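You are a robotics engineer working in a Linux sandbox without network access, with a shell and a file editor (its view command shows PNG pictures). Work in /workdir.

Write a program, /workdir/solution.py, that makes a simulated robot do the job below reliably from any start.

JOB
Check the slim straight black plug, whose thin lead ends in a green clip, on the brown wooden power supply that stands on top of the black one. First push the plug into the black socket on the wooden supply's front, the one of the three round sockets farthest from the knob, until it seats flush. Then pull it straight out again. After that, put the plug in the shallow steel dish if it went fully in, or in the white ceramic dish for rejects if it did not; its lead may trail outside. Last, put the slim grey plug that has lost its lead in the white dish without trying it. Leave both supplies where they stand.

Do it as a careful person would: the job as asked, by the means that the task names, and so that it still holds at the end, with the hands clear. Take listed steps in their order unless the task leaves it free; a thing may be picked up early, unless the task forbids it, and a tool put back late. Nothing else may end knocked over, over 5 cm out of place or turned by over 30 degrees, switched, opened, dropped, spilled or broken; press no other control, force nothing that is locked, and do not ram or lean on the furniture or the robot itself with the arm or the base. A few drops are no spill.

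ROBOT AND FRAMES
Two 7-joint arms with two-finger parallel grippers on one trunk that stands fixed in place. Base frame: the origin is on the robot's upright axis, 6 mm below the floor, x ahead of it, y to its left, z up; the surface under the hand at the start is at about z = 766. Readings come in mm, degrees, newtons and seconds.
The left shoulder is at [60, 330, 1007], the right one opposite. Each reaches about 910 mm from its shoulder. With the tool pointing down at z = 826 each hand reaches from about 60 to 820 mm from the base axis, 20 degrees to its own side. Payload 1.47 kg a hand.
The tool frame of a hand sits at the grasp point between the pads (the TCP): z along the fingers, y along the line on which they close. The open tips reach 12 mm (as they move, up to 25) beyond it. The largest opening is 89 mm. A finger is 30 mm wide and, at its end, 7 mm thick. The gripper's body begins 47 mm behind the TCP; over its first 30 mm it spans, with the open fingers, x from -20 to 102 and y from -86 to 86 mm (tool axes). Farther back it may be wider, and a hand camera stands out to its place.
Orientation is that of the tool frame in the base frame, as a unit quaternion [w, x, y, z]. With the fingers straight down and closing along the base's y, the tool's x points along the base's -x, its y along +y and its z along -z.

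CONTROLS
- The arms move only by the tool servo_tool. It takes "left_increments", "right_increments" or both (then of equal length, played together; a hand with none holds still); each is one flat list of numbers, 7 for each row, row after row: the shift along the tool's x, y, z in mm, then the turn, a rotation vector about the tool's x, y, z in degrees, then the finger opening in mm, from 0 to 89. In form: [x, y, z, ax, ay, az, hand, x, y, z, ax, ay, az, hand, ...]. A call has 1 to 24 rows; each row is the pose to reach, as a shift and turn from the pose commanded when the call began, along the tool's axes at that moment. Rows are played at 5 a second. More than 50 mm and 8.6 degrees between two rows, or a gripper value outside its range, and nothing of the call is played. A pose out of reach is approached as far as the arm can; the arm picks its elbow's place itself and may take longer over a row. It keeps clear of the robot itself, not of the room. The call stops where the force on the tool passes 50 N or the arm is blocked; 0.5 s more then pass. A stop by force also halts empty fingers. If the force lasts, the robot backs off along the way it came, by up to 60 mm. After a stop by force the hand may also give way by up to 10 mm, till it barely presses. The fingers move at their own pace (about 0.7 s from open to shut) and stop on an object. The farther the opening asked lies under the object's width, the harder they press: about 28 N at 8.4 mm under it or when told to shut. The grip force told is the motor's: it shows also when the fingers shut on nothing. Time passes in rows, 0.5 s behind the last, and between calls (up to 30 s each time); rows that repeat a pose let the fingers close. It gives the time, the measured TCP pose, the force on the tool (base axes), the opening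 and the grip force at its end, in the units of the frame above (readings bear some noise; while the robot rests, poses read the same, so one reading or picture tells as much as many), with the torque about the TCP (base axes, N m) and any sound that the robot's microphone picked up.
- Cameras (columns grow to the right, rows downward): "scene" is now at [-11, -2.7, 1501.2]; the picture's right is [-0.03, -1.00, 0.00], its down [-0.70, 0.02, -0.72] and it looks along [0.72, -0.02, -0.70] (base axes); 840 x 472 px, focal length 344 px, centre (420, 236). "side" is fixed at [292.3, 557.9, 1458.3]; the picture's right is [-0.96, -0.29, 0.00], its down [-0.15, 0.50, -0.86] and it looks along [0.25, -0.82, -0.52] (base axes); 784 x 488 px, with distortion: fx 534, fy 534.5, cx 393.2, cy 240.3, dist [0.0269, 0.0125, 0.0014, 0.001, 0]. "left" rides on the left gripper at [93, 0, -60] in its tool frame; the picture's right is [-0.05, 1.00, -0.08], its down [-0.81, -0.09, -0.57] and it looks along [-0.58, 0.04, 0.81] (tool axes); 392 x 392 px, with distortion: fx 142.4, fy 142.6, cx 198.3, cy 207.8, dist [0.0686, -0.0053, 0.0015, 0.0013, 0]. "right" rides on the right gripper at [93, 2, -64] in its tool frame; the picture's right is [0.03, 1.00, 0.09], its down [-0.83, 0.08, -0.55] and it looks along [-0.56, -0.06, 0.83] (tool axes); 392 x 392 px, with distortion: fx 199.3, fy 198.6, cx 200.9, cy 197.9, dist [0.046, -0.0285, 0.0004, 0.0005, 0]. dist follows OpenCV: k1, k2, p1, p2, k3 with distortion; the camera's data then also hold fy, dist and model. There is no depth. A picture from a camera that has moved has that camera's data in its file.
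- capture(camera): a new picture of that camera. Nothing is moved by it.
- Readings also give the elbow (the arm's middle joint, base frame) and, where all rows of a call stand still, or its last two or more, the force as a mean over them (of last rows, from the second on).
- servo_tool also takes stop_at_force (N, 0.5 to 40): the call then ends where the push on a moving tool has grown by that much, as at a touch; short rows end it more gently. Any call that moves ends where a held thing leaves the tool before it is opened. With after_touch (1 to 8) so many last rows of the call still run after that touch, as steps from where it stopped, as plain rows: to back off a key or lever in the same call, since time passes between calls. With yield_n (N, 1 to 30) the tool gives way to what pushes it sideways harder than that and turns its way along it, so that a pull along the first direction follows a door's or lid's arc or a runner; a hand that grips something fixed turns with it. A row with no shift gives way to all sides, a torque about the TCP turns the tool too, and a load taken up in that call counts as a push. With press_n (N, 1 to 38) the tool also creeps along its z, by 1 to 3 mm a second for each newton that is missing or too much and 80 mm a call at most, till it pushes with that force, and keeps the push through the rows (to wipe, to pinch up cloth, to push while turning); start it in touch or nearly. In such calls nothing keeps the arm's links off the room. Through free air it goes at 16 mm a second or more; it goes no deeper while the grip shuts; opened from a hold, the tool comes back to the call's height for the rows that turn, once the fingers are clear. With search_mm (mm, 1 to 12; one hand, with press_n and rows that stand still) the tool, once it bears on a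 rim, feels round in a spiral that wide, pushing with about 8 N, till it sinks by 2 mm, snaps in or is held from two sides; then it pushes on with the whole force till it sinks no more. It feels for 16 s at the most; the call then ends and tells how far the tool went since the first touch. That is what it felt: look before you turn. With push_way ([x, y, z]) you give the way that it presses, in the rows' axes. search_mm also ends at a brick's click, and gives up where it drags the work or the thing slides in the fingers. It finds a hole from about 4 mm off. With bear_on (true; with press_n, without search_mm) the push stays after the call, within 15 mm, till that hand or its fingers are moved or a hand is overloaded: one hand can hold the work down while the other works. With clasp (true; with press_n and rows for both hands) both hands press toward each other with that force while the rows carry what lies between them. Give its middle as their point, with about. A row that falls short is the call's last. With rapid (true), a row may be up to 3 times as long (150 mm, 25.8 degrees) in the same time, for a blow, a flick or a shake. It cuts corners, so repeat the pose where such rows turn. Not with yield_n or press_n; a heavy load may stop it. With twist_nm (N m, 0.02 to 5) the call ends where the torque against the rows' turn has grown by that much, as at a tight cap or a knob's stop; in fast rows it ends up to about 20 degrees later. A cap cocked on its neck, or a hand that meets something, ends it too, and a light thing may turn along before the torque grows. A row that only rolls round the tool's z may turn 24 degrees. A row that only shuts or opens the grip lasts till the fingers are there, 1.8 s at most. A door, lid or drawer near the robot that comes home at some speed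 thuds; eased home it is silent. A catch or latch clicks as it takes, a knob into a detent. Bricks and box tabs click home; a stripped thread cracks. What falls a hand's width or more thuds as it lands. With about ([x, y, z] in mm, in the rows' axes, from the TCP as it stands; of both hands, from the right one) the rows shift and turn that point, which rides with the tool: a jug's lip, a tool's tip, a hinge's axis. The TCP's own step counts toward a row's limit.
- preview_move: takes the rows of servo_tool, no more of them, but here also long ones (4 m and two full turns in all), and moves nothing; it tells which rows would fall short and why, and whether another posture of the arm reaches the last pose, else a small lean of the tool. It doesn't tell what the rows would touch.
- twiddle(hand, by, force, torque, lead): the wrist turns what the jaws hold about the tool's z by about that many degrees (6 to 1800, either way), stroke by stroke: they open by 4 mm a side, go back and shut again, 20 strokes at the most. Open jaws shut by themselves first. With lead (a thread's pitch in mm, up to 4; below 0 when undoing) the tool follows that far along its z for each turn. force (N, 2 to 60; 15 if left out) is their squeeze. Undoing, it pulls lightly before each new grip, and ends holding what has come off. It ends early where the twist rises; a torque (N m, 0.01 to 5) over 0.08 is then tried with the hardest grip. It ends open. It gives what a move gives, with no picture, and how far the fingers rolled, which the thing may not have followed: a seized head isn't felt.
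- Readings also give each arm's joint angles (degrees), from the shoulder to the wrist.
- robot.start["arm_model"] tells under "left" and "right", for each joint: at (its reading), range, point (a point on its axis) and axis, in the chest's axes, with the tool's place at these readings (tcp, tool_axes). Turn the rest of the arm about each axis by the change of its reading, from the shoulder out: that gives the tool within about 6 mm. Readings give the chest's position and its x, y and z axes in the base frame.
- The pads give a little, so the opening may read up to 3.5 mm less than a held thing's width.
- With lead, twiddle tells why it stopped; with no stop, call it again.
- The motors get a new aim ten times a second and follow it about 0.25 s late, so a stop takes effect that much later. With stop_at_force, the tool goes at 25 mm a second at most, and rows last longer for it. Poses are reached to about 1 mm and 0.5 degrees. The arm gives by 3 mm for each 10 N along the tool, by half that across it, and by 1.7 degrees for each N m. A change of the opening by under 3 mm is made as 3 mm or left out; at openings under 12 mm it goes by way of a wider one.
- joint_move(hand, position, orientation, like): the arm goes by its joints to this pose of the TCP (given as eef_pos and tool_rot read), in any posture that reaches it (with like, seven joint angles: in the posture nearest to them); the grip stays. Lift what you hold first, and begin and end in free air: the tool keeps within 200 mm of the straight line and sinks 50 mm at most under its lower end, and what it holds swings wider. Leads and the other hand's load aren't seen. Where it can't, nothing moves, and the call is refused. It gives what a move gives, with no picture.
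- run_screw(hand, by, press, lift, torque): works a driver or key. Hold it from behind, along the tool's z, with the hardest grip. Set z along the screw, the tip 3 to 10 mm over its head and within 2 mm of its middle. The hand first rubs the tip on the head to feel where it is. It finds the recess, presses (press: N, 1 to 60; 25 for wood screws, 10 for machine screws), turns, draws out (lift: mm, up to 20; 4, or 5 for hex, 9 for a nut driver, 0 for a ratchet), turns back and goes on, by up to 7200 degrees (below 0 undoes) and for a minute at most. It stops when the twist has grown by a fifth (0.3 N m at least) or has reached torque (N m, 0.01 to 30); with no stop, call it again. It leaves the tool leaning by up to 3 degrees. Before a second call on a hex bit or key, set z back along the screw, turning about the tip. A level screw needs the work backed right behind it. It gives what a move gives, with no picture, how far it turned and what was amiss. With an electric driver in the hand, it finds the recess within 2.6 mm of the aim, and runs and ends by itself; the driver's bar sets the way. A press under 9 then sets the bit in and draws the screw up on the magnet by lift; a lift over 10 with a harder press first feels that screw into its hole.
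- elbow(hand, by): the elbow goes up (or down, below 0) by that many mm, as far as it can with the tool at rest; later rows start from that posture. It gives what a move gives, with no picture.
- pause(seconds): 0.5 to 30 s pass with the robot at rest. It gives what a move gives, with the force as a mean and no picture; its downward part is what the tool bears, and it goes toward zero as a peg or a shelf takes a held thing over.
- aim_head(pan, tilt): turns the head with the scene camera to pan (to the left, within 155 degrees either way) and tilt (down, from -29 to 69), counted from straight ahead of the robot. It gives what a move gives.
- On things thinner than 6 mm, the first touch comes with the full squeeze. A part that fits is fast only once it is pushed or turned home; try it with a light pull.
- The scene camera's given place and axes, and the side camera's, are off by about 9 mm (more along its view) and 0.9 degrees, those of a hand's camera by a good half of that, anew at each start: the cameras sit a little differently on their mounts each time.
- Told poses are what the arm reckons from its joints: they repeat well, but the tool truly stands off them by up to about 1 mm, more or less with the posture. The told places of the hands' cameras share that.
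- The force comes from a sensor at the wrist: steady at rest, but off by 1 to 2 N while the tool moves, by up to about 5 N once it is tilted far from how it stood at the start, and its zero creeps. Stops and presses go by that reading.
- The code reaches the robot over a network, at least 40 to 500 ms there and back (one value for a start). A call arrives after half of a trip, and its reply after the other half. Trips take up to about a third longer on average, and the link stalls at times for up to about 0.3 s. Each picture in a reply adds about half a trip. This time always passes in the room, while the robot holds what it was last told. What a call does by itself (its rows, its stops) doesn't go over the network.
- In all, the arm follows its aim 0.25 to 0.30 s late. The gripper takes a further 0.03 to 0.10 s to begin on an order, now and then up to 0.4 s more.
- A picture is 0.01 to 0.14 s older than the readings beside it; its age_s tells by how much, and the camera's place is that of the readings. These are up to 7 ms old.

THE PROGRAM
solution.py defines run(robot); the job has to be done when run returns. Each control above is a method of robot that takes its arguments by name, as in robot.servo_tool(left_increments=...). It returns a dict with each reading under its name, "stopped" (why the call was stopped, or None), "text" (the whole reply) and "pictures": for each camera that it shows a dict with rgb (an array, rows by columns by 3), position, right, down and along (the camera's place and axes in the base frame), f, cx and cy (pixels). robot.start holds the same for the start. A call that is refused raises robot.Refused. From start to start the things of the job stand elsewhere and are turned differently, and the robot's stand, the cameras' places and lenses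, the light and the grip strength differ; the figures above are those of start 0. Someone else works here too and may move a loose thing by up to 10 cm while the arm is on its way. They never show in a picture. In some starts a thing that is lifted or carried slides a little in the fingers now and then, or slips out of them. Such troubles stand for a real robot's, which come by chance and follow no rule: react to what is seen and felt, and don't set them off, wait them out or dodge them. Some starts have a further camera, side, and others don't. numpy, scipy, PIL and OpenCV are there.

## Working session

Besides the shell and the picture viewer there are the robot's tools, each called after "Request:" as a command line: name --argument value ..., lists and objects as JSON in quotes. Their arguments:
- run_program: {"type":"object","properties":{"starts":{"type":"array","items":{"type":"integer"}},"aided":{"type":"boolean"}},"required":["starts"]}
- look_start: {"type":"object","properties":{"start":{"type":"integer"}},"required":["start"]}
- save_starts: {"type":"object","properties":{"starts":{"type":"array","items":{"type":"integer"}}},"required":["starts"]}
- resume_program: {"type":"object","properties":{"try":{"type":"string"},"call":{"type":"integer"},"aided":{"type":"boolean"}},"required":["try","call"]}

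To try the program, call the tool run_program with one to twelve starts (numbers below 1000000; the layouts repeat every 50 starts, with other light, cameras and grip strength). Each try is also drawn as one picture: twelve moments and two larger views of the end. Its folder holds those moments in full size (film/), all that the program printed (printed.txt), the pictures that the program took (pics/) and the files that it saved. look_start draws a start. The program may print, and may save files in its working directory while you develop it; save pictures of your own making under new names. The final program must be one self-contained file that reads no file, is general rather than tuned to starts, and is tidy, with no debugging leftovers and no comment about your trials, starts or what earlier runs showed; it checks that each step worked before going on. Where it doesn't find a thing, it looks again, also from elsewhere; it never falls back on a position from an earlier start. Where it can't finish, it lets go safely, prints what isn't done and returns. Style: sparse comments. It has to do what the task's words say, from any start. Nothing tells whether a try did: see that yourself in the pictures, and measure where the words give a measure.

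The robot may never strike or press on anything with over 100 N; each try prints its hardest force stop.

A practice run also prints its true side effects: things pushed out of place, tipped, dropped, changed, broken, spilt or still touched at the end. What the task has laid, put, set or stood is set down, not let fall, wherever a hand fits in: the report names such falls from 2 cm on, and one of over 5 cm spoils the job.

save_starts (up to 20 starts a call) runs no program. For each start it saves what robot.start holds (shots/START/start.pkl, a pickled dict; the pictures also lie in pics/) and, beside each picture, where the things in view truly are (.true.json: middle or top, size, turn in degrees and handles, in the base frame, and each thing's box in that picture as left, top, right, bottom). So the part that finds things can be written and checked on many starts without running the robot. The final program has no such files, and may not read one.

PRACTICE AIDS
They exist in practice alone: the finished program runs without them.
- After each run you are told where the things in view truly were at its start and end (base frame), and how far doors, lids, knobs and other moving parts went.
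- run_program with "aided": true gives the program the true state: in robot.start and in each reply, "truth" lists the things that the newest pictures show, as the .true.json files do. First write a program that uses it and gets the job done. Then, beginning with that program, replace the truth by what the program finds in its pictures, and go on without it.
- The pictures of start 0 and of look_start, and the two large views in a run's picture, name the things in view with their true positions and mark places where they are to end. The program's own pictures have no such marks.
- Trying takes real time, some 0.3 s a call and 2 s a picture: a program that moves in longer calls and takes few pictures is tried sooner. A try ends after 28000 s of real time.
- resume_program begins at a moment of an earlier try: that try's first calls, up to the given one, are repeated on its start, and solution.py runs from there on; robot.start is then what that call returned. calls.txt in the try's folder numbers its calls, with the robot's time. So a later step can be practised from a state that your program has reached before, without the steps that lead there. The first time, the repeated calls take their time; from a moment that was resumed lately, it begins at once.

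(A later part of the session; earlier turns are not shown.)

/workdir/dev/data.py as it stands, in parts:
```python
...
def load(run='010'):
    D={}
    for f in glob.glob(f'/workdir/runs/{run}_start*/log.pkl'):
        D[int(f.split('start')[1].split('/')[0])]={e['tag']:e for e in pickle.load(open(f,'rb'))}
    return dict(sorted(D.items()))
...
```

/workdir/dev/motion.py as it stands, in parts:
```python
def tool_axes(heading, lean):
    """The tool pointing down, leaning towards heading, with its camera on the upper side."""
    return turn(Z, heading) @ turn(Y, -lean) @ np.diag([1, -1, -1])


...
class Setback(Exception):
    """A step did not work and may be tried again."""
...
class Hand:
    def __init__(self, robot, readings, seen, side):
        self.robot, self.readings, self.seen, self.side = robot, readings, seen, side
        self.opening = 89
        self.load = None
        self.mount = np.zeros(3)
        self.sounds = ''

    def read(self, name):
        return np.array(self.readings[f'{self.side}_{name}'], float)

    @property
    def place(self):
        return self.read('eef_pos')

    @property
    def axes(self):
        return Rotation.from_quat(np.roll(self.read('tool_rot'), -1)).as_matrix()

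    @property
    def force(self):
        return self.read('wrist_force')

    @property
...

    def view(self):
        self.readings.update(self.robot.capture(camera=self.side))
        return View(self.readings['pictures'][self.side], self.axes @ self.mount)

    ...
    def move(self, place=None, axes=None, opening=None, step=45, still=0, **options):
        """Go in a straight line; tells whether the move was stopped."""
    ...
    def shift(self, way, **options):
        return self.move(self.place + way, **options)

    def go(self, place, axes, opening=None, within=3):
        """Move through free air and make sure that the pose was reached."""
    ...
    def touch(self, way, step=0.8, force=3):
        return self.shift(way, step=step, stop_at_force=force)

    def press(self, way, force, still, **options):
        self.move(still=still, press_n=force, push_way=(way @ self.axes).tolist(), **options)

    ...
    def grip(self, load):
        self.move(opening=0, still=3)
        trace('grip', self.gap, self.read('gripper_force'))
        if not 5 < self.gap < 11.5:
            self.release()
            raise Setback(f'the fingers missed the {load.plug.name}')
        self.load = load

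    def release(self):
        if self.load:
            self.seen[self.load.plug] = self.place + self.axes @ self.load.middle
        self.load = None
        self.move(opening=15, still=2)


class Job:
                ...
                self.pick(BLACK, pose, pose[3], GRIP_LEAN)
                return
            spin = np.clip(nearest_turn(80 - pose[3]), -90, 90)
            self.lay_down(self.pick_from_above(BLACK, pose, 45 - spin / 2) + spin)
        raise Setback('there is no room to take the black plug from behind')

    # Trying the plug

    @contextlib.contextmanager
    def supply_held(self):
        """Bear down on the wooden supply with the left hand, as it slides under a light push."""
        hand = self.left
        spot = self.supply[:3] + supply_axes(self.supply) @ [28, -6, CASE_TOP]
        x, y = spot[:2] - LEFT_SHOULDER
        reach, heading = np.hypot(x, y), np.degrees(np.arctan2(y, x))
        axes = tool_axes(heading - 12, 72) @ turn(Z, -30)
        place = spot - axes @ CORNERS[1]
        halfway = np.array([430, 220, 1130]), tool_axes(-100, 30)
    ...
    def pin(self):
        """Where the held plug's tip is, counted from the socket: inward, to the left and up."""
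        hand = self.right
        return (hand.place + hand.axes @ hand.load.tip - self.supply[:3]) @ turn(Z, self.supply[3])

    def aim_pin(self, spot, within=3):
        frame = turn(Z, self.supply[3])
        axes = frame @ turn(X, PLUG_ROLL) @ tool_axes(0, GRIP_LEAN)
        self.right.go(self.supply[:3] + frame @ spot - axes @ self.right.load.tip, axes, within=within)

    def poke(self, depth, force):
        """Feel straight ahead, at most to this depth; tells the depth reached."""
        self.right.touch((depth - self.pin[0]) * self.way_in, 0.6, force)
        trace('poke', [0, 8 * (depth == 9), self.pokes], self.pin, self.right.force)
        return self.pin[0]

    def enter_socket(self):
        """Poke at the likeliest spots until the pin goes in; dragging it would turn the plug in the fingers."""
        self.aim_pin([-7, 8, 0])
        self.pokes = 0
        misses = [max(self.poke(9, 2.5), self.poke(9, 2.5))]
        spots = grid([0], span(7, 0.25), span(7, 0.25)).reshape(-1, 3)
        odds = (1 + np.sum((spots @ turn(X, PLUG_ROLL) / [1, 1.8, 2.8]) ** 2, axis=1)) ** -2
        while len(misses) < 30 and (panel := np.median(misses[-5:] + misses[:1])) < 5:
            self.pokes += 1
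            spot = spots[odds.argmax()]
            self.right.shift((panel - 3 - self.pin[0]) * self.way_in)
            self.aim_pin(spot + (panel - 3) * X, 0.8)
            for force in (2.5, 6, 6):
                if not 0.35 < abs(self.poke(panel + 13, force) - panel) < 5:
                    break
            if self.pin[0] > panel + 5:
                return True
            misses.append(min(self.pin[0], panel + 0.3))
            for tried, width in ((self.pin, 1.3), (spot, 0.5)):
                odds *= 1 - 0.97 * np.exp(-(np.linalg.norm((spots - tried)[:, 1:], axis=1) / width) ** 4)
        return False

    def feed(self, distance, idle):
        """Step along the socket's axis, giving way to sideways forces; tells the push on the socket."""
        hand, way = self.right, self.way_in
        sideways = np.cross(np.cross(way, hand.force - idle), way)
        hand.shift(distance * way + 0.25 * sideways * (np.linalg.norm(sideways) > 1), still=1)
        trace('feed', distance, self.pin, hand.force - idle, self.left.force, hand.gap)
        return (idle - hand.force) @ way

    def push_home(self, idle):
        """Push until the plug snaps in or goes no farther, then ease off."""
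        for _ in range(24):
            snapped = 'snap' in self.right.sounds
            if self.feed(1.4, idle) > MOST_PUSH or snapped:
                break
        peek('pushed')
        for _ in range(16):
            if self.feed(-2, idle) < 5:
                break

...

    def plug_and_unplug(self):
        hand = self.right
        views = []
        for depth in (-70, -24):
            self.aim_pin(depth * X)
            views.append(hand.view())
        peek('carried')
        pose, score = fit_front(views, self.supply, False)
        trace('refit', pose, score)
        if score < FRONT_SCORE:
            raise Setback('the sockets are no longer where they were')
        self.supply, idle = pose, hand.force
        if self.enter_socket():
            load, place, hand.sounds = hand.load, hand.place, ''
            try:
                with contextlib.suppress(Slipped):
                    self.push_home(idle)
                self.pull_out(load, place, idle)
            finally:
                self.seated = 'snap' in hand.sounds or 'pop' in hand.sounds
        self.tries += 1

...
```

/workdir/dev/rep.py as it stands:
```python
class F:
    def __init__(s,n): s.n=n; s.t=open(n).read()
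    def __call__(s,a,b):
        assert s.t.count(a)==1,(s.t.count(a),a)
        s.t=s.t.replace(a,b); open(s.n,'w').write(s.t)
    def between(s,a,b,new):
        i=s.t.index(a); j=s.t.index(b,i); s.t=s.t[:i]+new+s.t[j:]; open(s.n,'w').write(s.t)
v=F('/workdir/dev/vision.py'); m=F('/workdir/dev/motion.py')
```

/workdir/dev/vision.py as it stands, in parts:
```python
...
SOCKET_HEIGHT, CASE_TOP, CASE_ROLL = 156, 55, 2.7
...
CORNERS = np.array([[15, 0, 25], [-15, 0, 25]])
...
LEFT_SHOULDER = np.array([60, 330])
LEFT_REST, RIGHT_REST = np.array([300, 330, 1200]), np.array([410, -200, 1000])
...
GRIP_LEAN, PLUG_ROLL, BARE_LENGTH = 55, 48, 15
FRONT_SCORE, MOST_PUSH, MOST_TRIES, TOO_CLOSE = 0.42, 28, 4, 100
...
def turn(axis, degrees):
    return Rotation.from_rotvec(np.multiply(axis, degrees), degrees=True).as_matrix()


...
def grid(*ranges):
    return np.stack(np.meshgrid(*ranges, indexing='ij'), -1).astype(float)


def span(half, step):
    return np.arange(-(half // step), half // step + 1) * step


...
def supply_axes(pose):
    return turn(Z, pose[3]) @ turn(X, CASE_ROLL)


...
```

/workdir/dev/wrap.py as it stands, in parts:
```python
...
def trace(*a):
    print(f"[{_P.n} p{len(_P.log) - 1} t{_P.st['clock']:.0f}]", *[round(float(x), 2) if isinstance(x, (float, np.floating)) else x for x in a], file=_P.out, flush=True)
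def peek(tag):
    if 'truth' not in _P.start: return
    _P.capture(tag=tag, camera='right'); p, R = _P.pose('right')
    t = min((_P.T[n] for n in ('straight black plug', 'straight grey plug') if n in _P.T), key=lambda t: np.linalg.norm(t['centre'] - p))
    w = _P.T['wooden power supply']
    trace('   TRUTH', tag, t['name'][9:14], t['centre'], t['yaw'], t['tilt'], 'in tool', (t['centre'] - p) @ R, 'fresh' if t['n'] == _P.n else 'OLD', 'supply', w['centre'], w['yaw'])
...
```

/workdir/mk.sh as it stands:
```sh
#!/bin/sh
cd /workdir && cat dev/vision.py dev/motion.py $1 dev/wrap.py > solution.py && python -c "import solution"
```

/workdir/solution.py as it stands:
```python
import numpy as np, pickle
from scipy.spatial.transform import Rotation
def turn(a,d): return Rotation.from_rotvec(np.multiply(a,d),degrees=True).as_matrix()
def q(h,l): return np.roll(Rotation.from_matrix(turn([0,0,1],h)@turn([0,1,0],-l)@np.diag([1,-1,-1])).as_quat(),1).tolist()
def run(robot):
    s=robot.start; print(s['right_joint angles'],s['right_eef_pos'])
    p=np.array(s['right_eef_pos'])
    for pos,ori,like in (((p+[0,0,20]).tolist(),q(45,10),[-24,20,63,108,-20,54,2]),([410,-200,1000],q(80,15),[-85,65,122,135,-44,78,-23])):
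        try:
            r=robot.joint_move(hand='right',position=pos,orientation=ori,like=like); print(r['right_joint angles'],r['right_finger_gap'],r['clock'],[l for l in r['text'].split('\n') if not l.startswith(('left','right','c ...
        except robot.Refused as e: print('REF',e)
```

```bash
cd /workdir; cat dev/vision.py
```

```text
"""Try the black plug in the wooden supply's black socket, then sort both plugs into the dishes.

Lengths are in mm, angles in degrees and forces in N.
"""
import contextlib
import itertools
from collections import namedtuple

import cv2
import numpy as np
from scipy.optimize import minimize
from scipy.spatial.transform import Rotation

X, Y, Z = np.eye(3)

# Shapes. The supply's frame has its origin at the black socket, x into the case and y to the left.
BROWN, DARK, PALE, PINK = (140, 100, 85), (70, 70, 76), (190, 190, 195), (235, 185, 175)
WOOD, CLOTH, GLAZE = (100, 90, 83), (205, 205, 185), (220, 220, 224)
METAL, RUBBER, SLATE = (205, 205, 210), (84, 85, 94), (170, 172, 210)
FRONT = (-106.4, 24, -10.8, 53.5)
SOCKET_HEIGHT, CASE_TOP, CASE_ROLL = 156, 55, 2.7
Part = namedtuple('Part', 'y z half_y half_z is_round height colour')
FRONT_PARTS = (
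    Part(0, 0, 4.3, 4.3, True, 2.8, DARK),
    Part(-25.9, 0, 5, 5, True, 2.8, (185, 80, 80)),
    Part(-58.8, 0, 5, 5, True, 2.8, (105, 108, 140)),
    Part(-15.4, 30.3, 22.8, 12.4, False, 2, DARK),
    Part(-57.1, 23.5, 7.6, 3.5, False, 1, (95, 95, 98)),
    Part(-80.5, 37.4, 8.2, 9.9, False, 2, (170, 170, 170)),
    Part(-83.5, 9, 7.5, 7.5, True, 13, DARK),
)
FRONT_MARKS = (
    Part(0, 0, 3, 3, True, 2.8, (140, 140, 140)),
    Part(0, 0, 2, 2, True, 2.8, DARK),
    Part(-25.9, 0, 3, 3, True, 2.8, (170, 150, 150)),
    Part(-25.9, 0, 2, 2, True, 2.8, DARK),
    Part(-58.8, 0, 3, 3, True, 2.8, (150, 150, 155)),
    Part(-58.8, 0, 2, 2, True, 2.8, DARK),
    Part(-57.1, 24.2, 6, 1.3, False, 1, PALE),
)
# A plug's sections run back from its tip: (from, to, radius, colour). A sighting counts from the given score on.
# Its tint weighs brightness and blueness, so that the plug stands out by more than 1 from a dish.
Plug = namedtuple('Plug', 'name length radius score tint sections')
BLACK = Plug('black plug', 42, 4.4, 0.72, (-1 / 64, 0),
             ((0, 14.5, 2, METAL), (14.5, 33, 4.2, RUBBER), (33, 42, 3, RUBBER), (42, 60, 1, RUBBER)))
GREY = Plug('grey plug', 33, 4.2, 0.85, (0, 1 / 18),
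            ((0, 13.5, 2, METAL), (13.5, 28, 4.4, SLATE), (28, 33.5, 3.3, SLATE)))
Dish = namedtuple('Dish', 'name radius height floor_radius lean score')
STEEL = Dish('steel dish', 49.5, 19, 37, 48, 0.85)
WHITE = Dish('white dish', 37.5, 35, 25, 25, 0.87)
DISH_FLOOR = 2.5

# The hand, in its tool frame: the front and rear corner of the shut fingertips, and its outline.
CORNERS = np.array([[15, 0, 25], [-15, 0, 25]])
HAND_POINTS = np.array([(x, side * y, z) for xs, y, z in (
    ((-15, 0, 15), 16, 25), ((-15, 15), 16, 10), ((-15, 15), 20, -5), ((-15, 15), 32, -25),
    ((-20, 40), 60, -47), ((102,), 25, -47), ((-62,), 20, -80)) for x in xs for side in (-1, 0, 1)])
# What a hand holds: its tip and middle in the tool frame, and the lean at which it was taken.
Load = namedtuple('Load', 'plug tip middle lean')

ROUGH_TABLE, SAFE_HEIGHT = 762, 100
LEFT_SHOULDER = np.array([60, 330])
LEFT_REST, RIGHT_REST = np.array([300, 330, 1200]), np.array([410, -200, 1000])
ELBOW_OUT = [-85, 65, 122, 135, -44, 78, -23]
GRIP_LEAN, PLUG_ROLL, BARE_LENGTH = 55, 48, 15
FRONT_SCORE, MOST_PUSH, MOST_TRIES, TOO_CLOSE = 0.42, 28, 4, 100
ALL_ROUND = range(0, 360, 10)


def turn(axis, degrees):
    return Rotation.from_rotvec(np.multiply(axis, degrees), degrees=True).as_matrix()


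def ahead(heading):
    return turn(Z, heading) @ X


def grid(*ranges):
    return np.stack(np.meshgrid(*ranges, indexing='ij'), -1).astype(float)


def span(half, step):
    return np.arange(-(half // step), half // step + 1) * step


def ranked(found):
    return sorted(found, key=lambda item: -item[1])


def blur(image, sigma):
    return cv2.GaussianBlur(np.float32(image), (0, 0), sigma)


def likeness(seen, model):
    """Normalised correlation of colour lists, damped where the picture is featureless."""
    seen = seen - seen.mean(-2, keepdims=True)
    model = model - model.mean(0)
    spread = (seen ** 2).mean((-1, -2)) + 16
    return (seen * model).mean((-1, -2)) / np.sqrt(spread * (model ** 2).mean())


def climb(score, start, steps):
    """The nearest maximum of score and its value; entries whose step is 0 stay fixed."""
    basis = np.diag(np.array(steps, float))[np.flatnonzero(steps)]
    simplex = np.vstack([np.zeros(len(basis)), np.eye(len(basis))])
    best = minimize(lambda v: -score(start + v @ basis), simplex[0], method='Nelder-Mead',
                    options=dict(initial_simplex=simplex, xatol=0.02, fatol=1e-5, maxfev=600))
    return start + best.x @ basis, -best.fun


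class View:
    """A picture that can be sampled at points of the base frame."""

    def __init__(self, picture, shift=0):
        self.image = np.float32(255 * (picture['rgb'] / 255) ** 0.6)
        self.eye = np.array(picture['position'], float) + shift
        self.axes = np.column_stack([picture[key] for key in ('right', 'down', 'along')])
        self.focal = picture['f'], picture.get('fy', picture['f'])
        self.centre = picture['cx'], picture['cy']
        self.dist = picture.get('dist', [0] * 5)

    def sample(self, points):
        local = (points - self.eye) @ self.axes
        depth = np.maximum(local[..., 2], 1)
        x, y = local[..., 0] / depth, local[..., 1] / depth
        k1, k2, p1, p2, k3 = self.dist
        r = np.minimum(x * x + y * y, 2.5)
        gain = 1 + r * (k1 + r * (k2 + r * k3)) + 2 * np.clip(p1 * y + p2 * x, -0.1, 0.1)
        u = self.focal[0] * (x * gain + p2 * r) + self.centre[0]
        v = self.focal[1] * (y * gain + p1 * r) + self.centre[1]
        maps = [np.float32(m).reshape(-1, m.shape[-1]) for m in (u, v)]
        return cv2.remap(self.image, *maps, cv2.INTER_LINEAR, borderValue=WOOD).reshape(points.shape)

    def pixel_size(self, point):
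        return np.linalg.norm(point - self.eye) / self.focal[0]


def finger_outline(gap):
    """Points on the fingertips' outline in the tool frame, and the way outward at each."""
    tip = np.array([0, gap / 2, np.sqrt(55 ** 2 - (gap / 2 - 9) ** 2) - 31])
    edges = (((15.5, 2.5, 0), (15.5, 6.5, 0), (0.7, 0, 0.7)), ((15.5, 7, -1), (15.5, 7, -9), (0, 1, 0)),
             ((12, 0, -1), (-12, 0, -1), (0, -0.7, 0.7)), ((-15, 0, -4), (-15, 0, -22), (-0.7, -0.7, 0)))
    points = np.vstack([np.linspace(a, b, 10) + tip for a, b, _ in edges])
    outward = np.repeat([way for _, _, way in edges], 10, axis=0)
    return np.vstack([points, points * [1, -1, 1]]), np.vstack([outward, outward * [1, -1, 1]])


def find_mount(shots):
    """How far the hand camera sits from its told place (tool axes), by the fingers it sees."""
    mount = np.zeros(3)
    for half, step, width in ((18, 1.5, 1.6), (2.5, 0.5, 0.8), (0.8, 0.1, 0.6)):
        tries = mount + grid(*[span(half, step)] * 3).reshape(-1, 1, 3)
        score = 0
        for view, (place, axes), gap in shots:
            points, outward = finger_outline(gap)
            outer, inner = (view.sample(place + (points + side * outward - tries) @ axes.T).mean(-1)
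                            for side in (width, -width))
            score = score + np.tanh((outer - inner) * width / 100).mean(1) / len(shots)
        mount = tries[score.argmax(), 0]
    return mount, score.max()


def supply_axes(pose):
    return turn(Z, pose[3]) @ turn(X, CASE_ROLL)


def paint_front(points, eye):
    """Colours seen from eye at points of the supply's front plane, both in the supply's frame."""
    colours = np.full(points.shape, BROWN, np.float32)
    slope = (eye - points) / -eye[0]
    layers = [(part, level) for part in FRONT_PARTS for level in np.linspace(0, part.height, 7)]
    for part, level in layers + [(mark, mark.height) for mark in FRONT_MARKS]:
        off = abs((points + level * slope)[..., 1:] - [part.y, part.z]) / [part.half_y, part.half_z]
        colours[(np.linalg.norm(off, axis=-1) if part.is_round else off.max(-1)) < 1] = part.colour
    return colours


def stack_model():
    """Coloured points on the wooden supply's front and top and on the black supply's front."""
    front = grid([0], np.arange(-103, 24, 5), np.arange(-5, 53, 7)).reshape(-1, 3)
    top = grid(np.arange(6, 172, 20), np.arange(-99, 20, 11.6), [CASE_TOP]).reshape(-1, 3)
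    below = grid([-9], np.arange(-70, 10, 12), np.arange(-130, -12, 16)).reshape(-1, 3)
    colours = (paint_front(front, np.array([-500, -40, 350])),
               np.where(abs(top[:, 1:2] + 41) < 52, PINK, (125, 100, 108)),
               np.where((below[:, 1:2] > -54) & (below[:, 2:] < -24), (170, 170, 175), DARK))
    return np.vstack([front, top, below]), np.vstack(colours)


def find_stack(view, places, yaws, free_height):
    """Rough pose (x, y, z, yaw) of the wooden supply among the given ones, and its score."""
    points, colours = stack_model()
    found = []
    places = places.reshape(-1, 1, 3)
    for yaw, some in itertools.product(yaws, np.array_split(places, 1 + len(places) // 1000)):
        scores = likeness(view.sample(some + points @ supply_axes([0, 0, 0, yaw]).T), colours)
        found.append((scores.max(), *some[scores.argmax(), 0], yaw))
    return climb(lambda pose: likeness(view.sample(pose[:3] + points @ supply_axes(pose).T), colours),
                 np.array(max(found)[1:]), (4, 4, 4 * free_height, 3))


def fit_front(views, pose, free_turn):
    """Exact pose of the wooden supply from the parts on its front, and its score."""
    step = 0.4
    points = grid([0], np.arange(*FRONT[:2], step), np.arange(*FRONT[2:], step))[0]
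    sparse = points[::2, ::2]
    patches = [(abs(sparse[..., 1:] - [part.y, part.z]) < [part.half_y + 4, part.half_z + 4]).all(-1)
               for part in FRONT_PARTS[:-1]]
    used = np.any(patches, axis=0)
    sparse, patches = sparse[used], [patch[used] for patch in patches]

    def score(pose):
        seen = [view.sample(pose[:3] + sparse @ supply_axes(pose).T) for view in views]
        return np.mean([likeness(a[patch], b[patch]) for a, b in zip(seen, models) for patch in patches])

    for sigma in (2, 0.7, 0.7):
        eyes = [(view.eye - pose[:3]) @ supply_axes(pose) for view in views]
        models = [blur(paint_front(points, eye), sigma / step)[::2, ::2][used] for eye in eyes]
        pose, quality = climb(score, pose, sigma * np.array([1, 1, 1, free_turn]))
    return pose, quality


def find_dish(view, dish, places, headings):
    """The place among the given ones where the dish's rim shows best at these headings, and its score."""
    outward = np.array([ahead(heading) for heading in headings])

    def score(feet, width):
        rim = feet[..., None, :] + dish.height * Z
        inner, outer = (view.sample(rim + outward * (dish.radius + side)) for side in (-width, width))
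        floor = view.sample(rim + outward * 0.7 * dish.floor_radius - 5 * Z)
        edge, bright = (np.tanh((inside - outer) @ [-1, 0, 2] / 20).mean(-1) for inside in (inner, floor))
        return np.minimum(edge, bright) + edge / 10

    scores = np.concatenate([score(some, 4) for some in np.array_split(places, 1 + len(places) // 5000)])
    near = places[scores.argmax()] + grid(span(6, 0.5), span(6, 0.5), [0]).reshape(-1, 3)
    scores = (score(near, 4) + score(near, 1.5)) / 2
    return near[scores.argmax()], scores.max()


def shades(colours):
    """Brightness and blueness; the latter shows a dark plug on dark wood even in shadow."""
    blueness = 250 * np.log((colours[..., 2] + 20) / (colours[..., 0] + 20))
    return np.stack([colours.mean(-1), blueness], -1)


def plug_model(plug, ground, step, sigma):
    """Points round a plug whose tip is at the origin and points along x, and its contrast there."""
    across = np.ravel(span(8, step)[:, None] + np.array([-1, 0, 1]) * step / 3)
    fine = grid(np.arange(-plug.length - 6, 7, step / 3), across, [0])[:, :, 0]
    colours = np.full(fine.shape, ground, np.float32)
    for start, end, radius, colour in plug.sections:
        colours[(-fine[..., 0] >= start) & (-fine[..., 0] < end) & (abs(fine[..., 1]) < radius)] = colour
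    model = shades(blur(colours, 3 * sigma / step)[1::3, 1::3])
    return fine[1::3, 1::3], model - model.mean(1, keepdims=True)


def match_plug(seen, model):
    """Correlation of the model with each window of seen, plain and normalised across the plug."""
    rows, cols = model.shape[:2]
    match = cv2.matchTemplate(seen, model, cv2.TM_CCORR) / model.size / model.std()
    mean, square = (cv2.blur(a, (cols, 1), anchor=(0, 0)) for a in (seen, seen ** 2))
    spread = cv2.blur((square - mean ** 2).mean(-1), (1, rows), anchor=(0, 0))
    return match, match / np.sqrt(spread[:match.shape[0], :match.shape[1]] + 16)


def find_plugs(view, plug, ground, centre, reach, headings, count):
    """The likeliest poses (tip x, y, z and heading) of a plug lying level with centre, with their scores."""
    sigma = 0.6 * view.pixel_size(centre)
    step = np.clip(1.3 * sigma, 1, 1.6)
    points, model = plug_model(plug, ground, step, max(sigma, 0.9))
    area = grid(span(reach + 30, step), span(reach + 10, step), [0])[:, :, 0]
    peaks = []
    for heading in headings:
        match = match_plug(shades(view.sample(centre + area @ turn(Z, heading).T)), model)[1]
        top = np.argwhere(match >= cv2.dilate(match, np.ones((15, 15))))
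        for i, j in top[np.argsort(-match[tuple(top.T)])[:count]]:
            peaks.append((match[i, j], *(centre + turn(Z, heading) @ (area[i, j] - points[0, 0])), heading))
    points, model = plug_model(plug, ground, 0.5, sigma)

    def scores(pose):
        return np.ravel(match_plug(shades(view.sample(pose[:3] + points @ turn(Z, pose[3]).T)), model))

    found = []
    for peak in sorted(peaks, reverse=True):
        if len(found) < count and all(np.linalg.norm(pose[:3] - peak[1:4]) > 40 for pose, _ in found):
            pose = climb(lambda pose: scores(pose).clip(0).prod(), np.array(peak[1:]), (1, 1, 0, 4))[0]
            found.append((pose, scores(pose)[1]))
    return found
```

```bash
cd /workdir; cat dev/fd.py; for r in 027 030 031 032; do python dev/fd.py $r; done 2>&1 | cut -c1-420
```

```text
import sys,glob,re,numpy as np
for f in sorted(glob.glob(f'/workdir/runs/{sys.argv[1]}*/trace.txt')):
    o=[f.split('/')[3]]
    for l in open(f):
        if '] feed' in l:
            a=[np.array(x.split(),float) for x in re.findall(r'\[([^\[\]]*)\]',l)[1:]]; o.append(f'{a[0][0]:.1f}:{-a[1][0]:.0f}')
        elif 'heard' in l: o.append(l.split('heard:')[1].strip()[:8].upper())
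        elif 'TRUTH' in l and re.search('snapped|pushed',l): o.append('{'+' '.join(re.findall(r'\[([^\[\]]*)\]',l)[i].split()[0] for i in (1,3))+'}')
        elif '] grip' in l: o.append('grip '+l.split('grip')[1].strip())
        elif 'SETBACK' in l or 'NOT SEATED' in l: o.append(l.split('] ')[1].strip())
    print(' '.join(o))
027_start112 grip 7.2 27.7 10.2:4 10.4:7 10.5:12 10.4:14 10.5:15 SNAP 11.7:17 11.9:19 11.9:11 11.9:6 11.8:3 11.8:-4 11.7:-8 POP 5.6:-0 2.8:0 0.3:0 -6.5:-0 -13.6:0 grip 8.4 28.0
027_start113 grip 7.2 27.9 11.0:4 11.0:6 11.1:10 11.4:12 11.4:14 SNAP 12.6:14 12.7:18 12.7:11 12.7:6 12.8:1 12.6:-4 12.6:-7 POP 5.9:-0 3.1:1 0.8:-0 -6.1:-0 -13.0:-0 grip 8.4 28.0
027_start114 grip 7.1 27.8 10.5:2 10.6:4 10.7:7 10.7:9 10.9:10 10.9:11 11.0:14 11.1:15 11.3:17 11.6:18 11.7:19 12.6:21 12.9:22 13.4:23 SNAP 14.7:23 15.0:24 15.0:18 14.7:16 14.6:12 14.7:10 14.8:5 14.8:2 14.7:-2 14.7:-5 14.6:-7 14.5:-12 14.3:-14 13.9:-17 13.4:-19 POP -1.7:-0 -8.6:-0 -16.0:-0 grip 8.5 28.2
027_start115 grip 7.0 27.8 8.9:0 10.5:1 10.6:4 10.6:7 10.8:8 11.0:12 SNAP 11.9:12 11.9:14 11.9:8 11.8:1 11.8:-2 11.9:-7 11.7:-12 POP 3.5:0 1.3:0 -5.2:-1 -12.4:-0 grip 8.3 28.3
027_start116 grip 7.2 27.7 10.6:5 10.7:6 10.7:9 10.7:13 10.8:15 SNAP 12.0:15 12.1:17 12.1:12 12.0:6 12.1:-0 12.0:-4 12.0:-8 POP 5.7:-0 1.9:2 -3.7:-0 -10.7:-0 -18.1:-0 grip 8.3 27.4
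027_start117 grip 7.2 27.7 9.7:4 9.8:5 9.9:8 10.0:12 10.0:14 10.2:16 10.3:17 10.3:21 10.4:22 SNAP 11.8:21 12.0:24 12.0:17 11.9:12 12.0:8 12.0:2 11.9:-2 12.2:-7 12.2:-11 11.3:-14 POP 2.7:0 0.2:0 -7.0:0 -13.9:0 grip 8.4 27.2
027_start118 grip 7.0 27.9 11.2:3 11.3:5 11.3:8 11.4:10 11.5:12 11.6:14 SNAP 12.6:16 12.7:17 12.8:10 12.7:6 12.8:3 12.7:-4 12.7:-6 POP 7.3:1 5.1:1 2.0:-0 -5.0:-0 -11.6:-0 -18.1:-0 grip 8.6 27.3
027_start119 grip 7.1 28.0 9.6:4 9.7:7 9.7:9 10.0:11 10.2:15 SNAP 10.9:15 11.0:16 10.9:9 10.9:4 10.8:-0 10.7:-4 10.8:-11 POP 4.1:-0 1.9:-0 -5.4:-0 -12.2:-0 grip 8.4 27.6
027_start156 grip 7.2 27.5 10.2:4 10.2:6 10.4:8 SNAP 11.6:10 11.7:11 11.7:6 11.6:-1 11.6:-5 POP 6.9:-0 4.8:-0 2.5:-0 0.2:0 -7.2:-0 -13.8:-0 grip 8.4 28.0
027_start157 grip 7.2 28.4 10.7:4 10.8:6 10.8:9 10.9:13 10.8:14 10.8:16 10.9:18 11.0:20 11.6:23 SNAP 13.0:22 13.1:23 13.0:18 13.1:13 13.1:7 13.1:2 13.0:-1 13.0:-7 12.9:-10 12.0:-12 11.6:-16 POP 1.0:-0 -5.8:-0 -13.1:-0 grip 8.5 27.5
027_start158 grip 7.0 28.0 10.8:4 10.8:6 11.0:8 11.1:12 11.2:14 SNAP 12.2:14 12.3:17 12.4:10 12.4:6 12.4:1 12.3:-5 12.3:-9 POP 5.3:-2 2.2:1 0.5:-0 -6.7:-0 -13.4:-0 grip 8.3 27.9
027_start159 grip 7.2 27.5 10.1:4 10.2:6 10.3:9 10.4:11 10.4:12 10.4:14 10.6:15 SNAP 12.1:17 12.3:18 12.2:12 12.2:8 12.3:2 12.3:-1 12.2:-5 12.2:-10 12.3:-13 POP 3.3:0 0.6:0 -6.5:-0 -13.9:-0 grip 8.3 27.8
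030_start114 grip 7.1 27.7 10.1:3 10.2:5 10.2:7 10.3:11 10.3:13 10.3:13 10.4:18 10.5:19 10.6:20 10.7:21 11.0:22 SNAP 12.3:22 12.6:24 {715.0, 808.0,} 12.4:20 12.5:17 12.5:13 12.6:10 12.4:7 12.5:3 grip 7.6 28.1 13.6:-5 13.6:-12 13.4:-15 13.1:-19 POP 0.9:0 -6.0:-0 -13.5:0 grip 8.5 28.2
030_start160 grip 7.2 27.8 10.8:4 10.9:5 10.9:7 11.3:10 11.4:11 SNAP 12.4:11 12.5:12 {749.0, 840.0,} 12.4:8 12.4:4 grip 7.6 28.1 13.9:-6 POP 8.7:2 7.2:-2 4.2:0 0.9:0 -6.1:0 -13.2:-0 grip 8.3 28.4
031_start114 grip 7.6 27.7 10.4:3 10.5:5 10.4:9 10.5:11 10.6:12 10.6:16 10.7:18 10.8:19 10.9:22 12.0:23 12.1:24 12.4:26 13.6:26 13.8:28 13.9:28 15.2:31 15.4:32 {718.0, 814.0,} 15.1:28 15.0:24 14.3:20 14.1:18 13.8:14 13.6:12 13.6:8 13.5:5 13.7:2 13.6:-2 11.5:-1 9.2:-1 6.6:-0 4.2:0 1.6:-0 -5.7:-0 -12.1:-0 NOT SEATED grip 7.1 27.8 11.1:2 11.1:6 11.2:8 11.2:11 11.4:12 11.6:13 11.8:16 12.3:18 12.4:18 12.9:21 13.2:23 SNAP 
031_start118 grip 7.4 27.9 9.9:3 10.0:6 10.0:9 10.1:11 10.1:13 10.1:16 10.6:18 10.7:19 11.0:23 12.4:24 12.8:20 13.5:25 13.9:26 15.9:25 16.0:28 16.9:28 17.1:29 17.8:33 {725.0, 824.0,} 17.4:27 17.2:23 16.7:20 16.4:15 16.5:13 16.2:10 16.0:6 15.8:4 15.7:-0 14.4:-1 12.5:-2 10.0:-0 7.5:-0 4.8:-0 2.4:-0 -0.4:-0 -6.8:-0 -13.8:-0 NOT SEATED grip 7.4 27.8 NOT SEATED SETBACK the right hand did not reach [478. -16. 836.] NOT SEA
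031_start157 grip 7.2 27.5 11.1:3 11.2:6 11.2:9 11.4:12 11.5:15 11.5:16 11.4:18 11.6:20 11.9:22 12.1:23 SNAP 13.9:24 14.2:25 {802.0, 891.0,} 14.5:20 14.7:15 14.7:11 14.7:7 14.8:4 grip 7.2 28.1 18.7:-6 18.5:-11 18.3:-14 POP 10.0:-0 6.5:-0 4.2:-0 1.4:-0 -5.6:-0 -12.8:-0 grip 8.5 28.0
031_start160 grip 6.8 27.5 8.7:3 8.7:5 8.8:8 9.0:10 SNAP 9.9:10 9.9:11 {749.0, 840.0,} 10.0:7 10.0:3 grip 7.6 27.1 21.3:-5 21.3:-11 POP 14.1:-1 10.3:-0 8.2:0 5.6:-0 3.7:0 0.9:0 -5.7:0 -12.8:-0 grip 8.3 28.2
032_start114 grip 7.6 28.3 10.1:4 10.2:6 10.1:7 10.1:12 10.2:14 10.2:15 10.2:19 10.3:20 10.3:21 10.7:25 10.8:26 11.0:28 {713.0, 808.0,} 10.8:24 10.8:18 10.8:15 10.9:10 10.9:7 10.9:3 10.9:1 10.9:-2 7.5:-0 5.6:-2 2.3:-0 -0.2:-0 -6.6:-1 -13.8:-0 NOT SEATED grip 7.1 27.8 10.6:4 10.7:5 10.8:9 10.8:11 10.6:12 10.7:14 10.8:18 10.9:19 11.0:20 11.2:22 SNAP 12.7:24 12.9:26 {715.0, 808.0,} 12.8:20 12.9:16 13.1:13 13.1:9 13.1:6 
032_start118 grip 7.4 27.8 9.3:4 9.2:6 9.3:10 9.3:11 9.3:15 9.4:17 9.4:17 9.5:22 9.6:23 10.1:25 10.9:24 11.8:27 12.7:30 {720.0, 819.0,} 12.6:24 12.7:19 12.7:14 12.7:10 12.7:7 12.2:4 11.8:-0 10.7:-1 9.0:-2 6.4:-0 3.4:-0 0.9:-0 -6.1:-0 -12.9:0 NOT SEATED grip 7.0 28.6 6.3:3 6.5:5 7.1:6 7.2:7 8.2:9 8.7:11 8.8:11 9.8:14 10.1:15 10.7:16 11.1:18 12.7:16 grip 0.0 22.1 grip 0.0 22.8 grip 0.0 22.7 grip 0.0 23.2 SETBACK the bl
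032_start119 grip 7.6 28.0 10.2:5 10.1:6 10.2:10 10.2:11 10.2:15 10.2:17 10.2:19 10.3:21 10.4:23 10.7:27 12.1:26 14.8:24 14.9:25 16.7:25 16.8:27 17.7:27 19.2:29 {780.0, 872.0,} 19.1:22 18.9:17 18.9:14 18.6:10 18.4:6 18.4:4 18.0:-1 16.6:-1 14.2:-1 12.4:-2 9.7:-0 6.7:0 4.1:0 1.8:0 -4.9:-0 -11.6:-0 -18.5:-0 NOT SEATED grip 7.1 27.9 7.8:1 7.8:4 8.5:5 9.0:6 9.8:8 10.3:8 10.7:11 10.9:13 11.2:15 11.9:17 12.5:18 THUD grip 0.
```

```bash
cd /workdir; cat dev/pk.py; python dev/pk.py 027 | cut -c1-330; cat dev/x8.py; cat dev/x4.py
```

```text
import sys,glob,re,numpy as np,itertools
num=lambda s:[float(x) for x in re.findall(r'-?\d+\.?\d*(?:e[-+]\d+)?',s)]
for f in sorted(glob.glob(f'/workdir/runs/{sys.argv[1]}_start*/trace.txt')):
    L=[l.split('] ',1)[1].strip() for l in open(f) if '] ' in l]
    P=[num(l) for l in L if l.startswith('poke')]; h=np.array(P[-1][4:6]); out=[]
    for k,g in itertools.groupby(P,key=lambda p:p[:3]):
        g=list(g); out.append('r%.1f:'%np.linalg.norm(g[0][4:6]-h)+','.join('%.1f'%p[3] for p in g))
    print(f.split('start')[1].split('/')[0],' '.join(out))
112 r9.1:1.0,1.0 r0.8:1.0 r0.7:1.8,10.1
113 r7.9:1.7,1.7 r0.4:6.2,10.9
114 r7.8:1.2,1.1 r0.0:10.5
115 r8.9:0.9,1.0 r2.4:1.4,1.4,1.8 r0.0:8.0
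116 r8.4:1.1,1.1 r1.2:1.2 r1.5:1.1 r1.8:0.8 r2.1:1.1 r0.7:2.1,10.6
117 r9.0:0.2,0.3 r1.4:0.3 r0.0:9.7
118 r8.5:1.5,1.5 r0.0:11.1
119 r8.2:-0.1,-0.1 r0.0:9.4
156 r8.1:0.6,0.6 r0.0:10.1
157 r7.3:1.0,1.0 r0.6:3.6,10.7
158 r8.2:1.1,1.1 r1.5:1.1 r1.4:1.3 r0.0:10.7
159 r8.1:0.5,0.5 r0.6:1.1,10.1


# fault injection: first try with too short a grip; in one layout also a flipped wrist while holding
_take = Job.take_black
def _t(self):
    global BARE_LENGTH, ELBOW_OUT
    x = _P.start['truth']; x = x['things'] if isinstance(x, dict) else x
    x = int([t for t in x if t['name'] == 'straight black plug'][0]['centre'][0])
    BARE_LENGTH = 10 if self.tries == 0 else 15
    old = ELBOW_OUT
    if x == 474 and self.tries: ELBOW_OUT = [-102, 45, 127, 137, -25, 65, -39]
    _take(self)
    ELBOW_OUT = old
Job.take_black = _t


# fault injection: let the plug go at a chosen moment, by start layout
_move = Hand.move
_state = dict(done=False, n=0)
def _faulty(self, place=None, axes=None, *a, **k):
    names = [f.name for f in traceback.extract_stack()]
    if self.load and not _state['done']:
        kind = _state.setdefault('kind', int(np.sum(self.robot.start['pictures']['right']['rgb'])) % 6)
        hit = (kind == 0 and 'aim_pin' in names or kind == 1 and 'plug_and_unplug' in names or kind == 2 and 'enter_socket' in names
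               or kind == 3 and 'sort' in names and self.load.plug is BLACK or kind == 4 and 'locate' in names and self.load.plug is GREY
               or kind == 5 and 'set_down' in names and self.load.plug is GREY)
        if hit:
            _state['done'] = True
            trace('INJECT', kind)
            load, self.load = self.load, None
            if kind == 1: _move(self, place, axes)
            _move(self, opening=14, still=1); _move(self, opening=0, still=2)
            self.load = load; peek('dropped')
            return _move(self)
    return _move(self, place, axes, *a, **k)
Hand.move = _faulty
```

```bash
cd /workdir/dev && cp motion.py motion_v4.py && cp vision.py vision_v4.py && python - <<'EOF'
from rep import *
v("0.42, 28, 4, 100", "0.42, 26.5, 5, 100")
m("""        self.mount = np.zeros(3)
        self.sounds = ''
""", """        self.mount, self.idle = np.zeros(3), np.zeros(3)
        self.sounds = ''
""")
m("""        return self.read('wrist_force')
""", """        return self.read('wrist_force') - self.idle
""")
m("""    def view(self):
""", """    def tare(self):
        self.idle = self.read('wrist_force')

    def view(self):
""")
m.between("    @contextlib.contextmanager\n", "    @property\n    def way_in", '''    def top_spot(self):
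        """Where the left hand presses on the supply, with its distance and heading from the shoulder."""
        spot = self.supply[:3] + supply_axes(self.supply) @ [28, -6, CASE_TOP]
        x, y = spot[:2] - LEFT_SHOULDER
        return spot, np.hypot(x, y), np.degrees(np.arctan2(y, x))

    def bear_down(self):
        """Make sure that the left hand presses; its arm pushes outward as it does, so the push leans back."""
        hand = self.left
        _, reach, heading = self.top_spot()
        down = turn(Z, heading) @ turn(Y, np.interp(reach, [750, 930], [12, 5])) @ -Z
        for moment in (19500, 17000, 15000):
            force = min(moment / reach, 26)
            if hand.force[2] < 0.7 * force:
                hand.press(down, force, 11, bear_on=True)
                trace('left press', force, hand.force)
            if hand.force[2] > 0.7 * force:
                return
        raise Setback('the supply is not held down')

    @contextlib.contextmanager
    def supply_held(self):
        """Hold the wooden supply down with the left hand, as it slides under a light push."""
        hand = self.left
        spot, _, heading = self.top_spot()
        axes = tool_axes(heading - 12, 72) @ turn(Z, -30)
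        place = spot - axes @ CORNERS[1]
        halfway = np.array([430, 220, 1130]), tool_axes(-100, 30)
        hand.move(*halfway, 0)
        try:
            hand.go(place + 25 * Z - 120 * axes[:, 2], axes)
            hand.go(place + 14 * Z, axes, within=14)
            hand.tare()
            if not hand.touch(-24 * Z, 1.2, 4):
                raise Setback('the left hand did not meet the top of the supply')
            self.bear_down()
            yield
        finally:
            hand.shift(50 * Z, step=6)
            hand.move(place + 30 * Z - 120 * axes[:, 2], axes)
            hand.move(*halfway)
            hand.move(LEFT_REST, tool_axes(180, 0))

''')
m.between("    def enter_socket(self):", "    def plug_and_unplug(self):", '''    def enter_socket(self):
        """Poke at the likeliest spots until the pin goes in; dragging it would turn the plug in the fingers."""
        self.aim_pin([-7, 8, 0])
        self.pokes = 0
        panel = max(self.poke(9, 2.5), self.poke(9, 2.5))
        # A panel that seems deeper than this means that the plug has shifted in the fingers.
        deepest = min(panel + 2, 3.3)
        spots = grid([0], span(7, 0.25), span(7, 0.25)).reshape(-1, 3)
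        odds = (1 + np.sum((spots @ turn(X, PLUG_ROLL) / [1, 1.8, 2.8]) ** 2, axis=1)) ** -2
        for _ in range(30):
            if panel > deepest:
                break
            self.pokes += 1
            spot = spots[odds.argmax()]
            self.right.shift(-3.5 * self.way_in)
            self.aim_pin(spot + (panel - 3.5) * X, 0.8)
            for force in (2.5, 6, 6):
                if not 0.35 < abs(self.poke(panel + 13, force) - panel) < 6.5:
                    break
            if self.pin[0] > panel + 6.5:
                return True
            panel = self.pin[0]
            for tried, width in ((self.pin, 1.3), (spot, 0.5)):
                odds *= 1 - 0.97 * np.exp(-(np.linalg.norm((spots - tried)[:, 1:], axis=1) / width) ** 4)
        return False

    def feed(self, distance):
        """Step along the socket's axis, giving way to sideways forces; tells the push on the socket."""
        hand, way = self.right, self.way_in
        sideways = np.cross(np.cross(way, hand.force), way)
        hand.shift(distance * way + 0.25 * sideways * (np.linalg.norm(sideways) > 1), still=1)
        trace('feed', distance, self.pin, hand.force, self.left.force, hand.gap)
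        return -hand.force @ way

    def push_home(self):
        """Push until the plug snaps in, goes no farther or takes the supply along; then ease off."""
        self.bear_down()
        deepest = np.inf
        for _ in range(24):
            push = self.feed(1.4)
            if push > MOST_PUSH or 'snap' in self.right.sounds or self.pin[0] > deepest:
                break
            if push > 6:
                deepest = min(deepest, self.pin[0] + 3.2)
        peek('pushed')
        for _ in range(16):
            if self.feed(-2) < 5:
                break

    def regrip(self, load, place):
        """Take the plug in the socket anew, deeper in the fingers and close to the panel."""
        hand = self.right
        deeper = 7 * Z @ tool_axes(0, GRIP_LEAN)
        hand.release()
        self.bear_down()
        hand.go(place - hand.axes @ deeper - 4 * self.way_in, hand.axes)
        hand.touch(18 * self.way_in)
        trace('panel touch', (hand.place - place) @ self.way_in)
        hand.shift(-1.5 * self.way_in)
        hand.grip(load._replace(tip=load.tip + deeper, middle=load.middle + deeper))
        peek('gripped')

    def pull_out(self, load, place):
        hand = self.right
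        for _ in range(4):
            with contextlib.suppress(Setback):
                if 'snap' in hand.sounds or not hand.load:
                    self.regrip(load, place)
                for _ in range(30):
                    self.feed(-2.5 if self.pin[0] > 2 else -7)
                    if self.pin[0] < -12:
                        return
            if 'pop' in hand.sounds:
                break
        raise Setback('the black plug did not come out with the hand')

''')
m("""        self.supply, idle = pose, hand.force
""", """        self.supply = pose
        hand.tare()
""")
m("self.push_home(idle)", "self.push_home()")
m("self.pull_out(load, place, idle)", "self.pull_out(load, place)")
EOF
cd /workdir && grep -n "idle\|\.force" dev/motion.py && ./mk.sh && echo ok
```

```text
46:        self.mount, self.idle = np.zeros(3), np.zeros(3)
62:        return self.read('wrist_force') - self.idle
69:        self.idle = self.read('wrist_force')
429:            if hand.force[2] < 0.7 * force:
431:                trace('left press', force, hand.force)
432:            if hand.force[2] > 0.7 * force:
477:        trace('poke', [0, 8 * (depth == 9), self.pokes], self.pin, self.right.force)
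509:        sideways = np.cross(np.cross(way, hand.force), way)
511:        trace('feed', distance, self.pin, hand.force, self.left.force, hand.gap)
512:        return -hand.force @ way
ok
```

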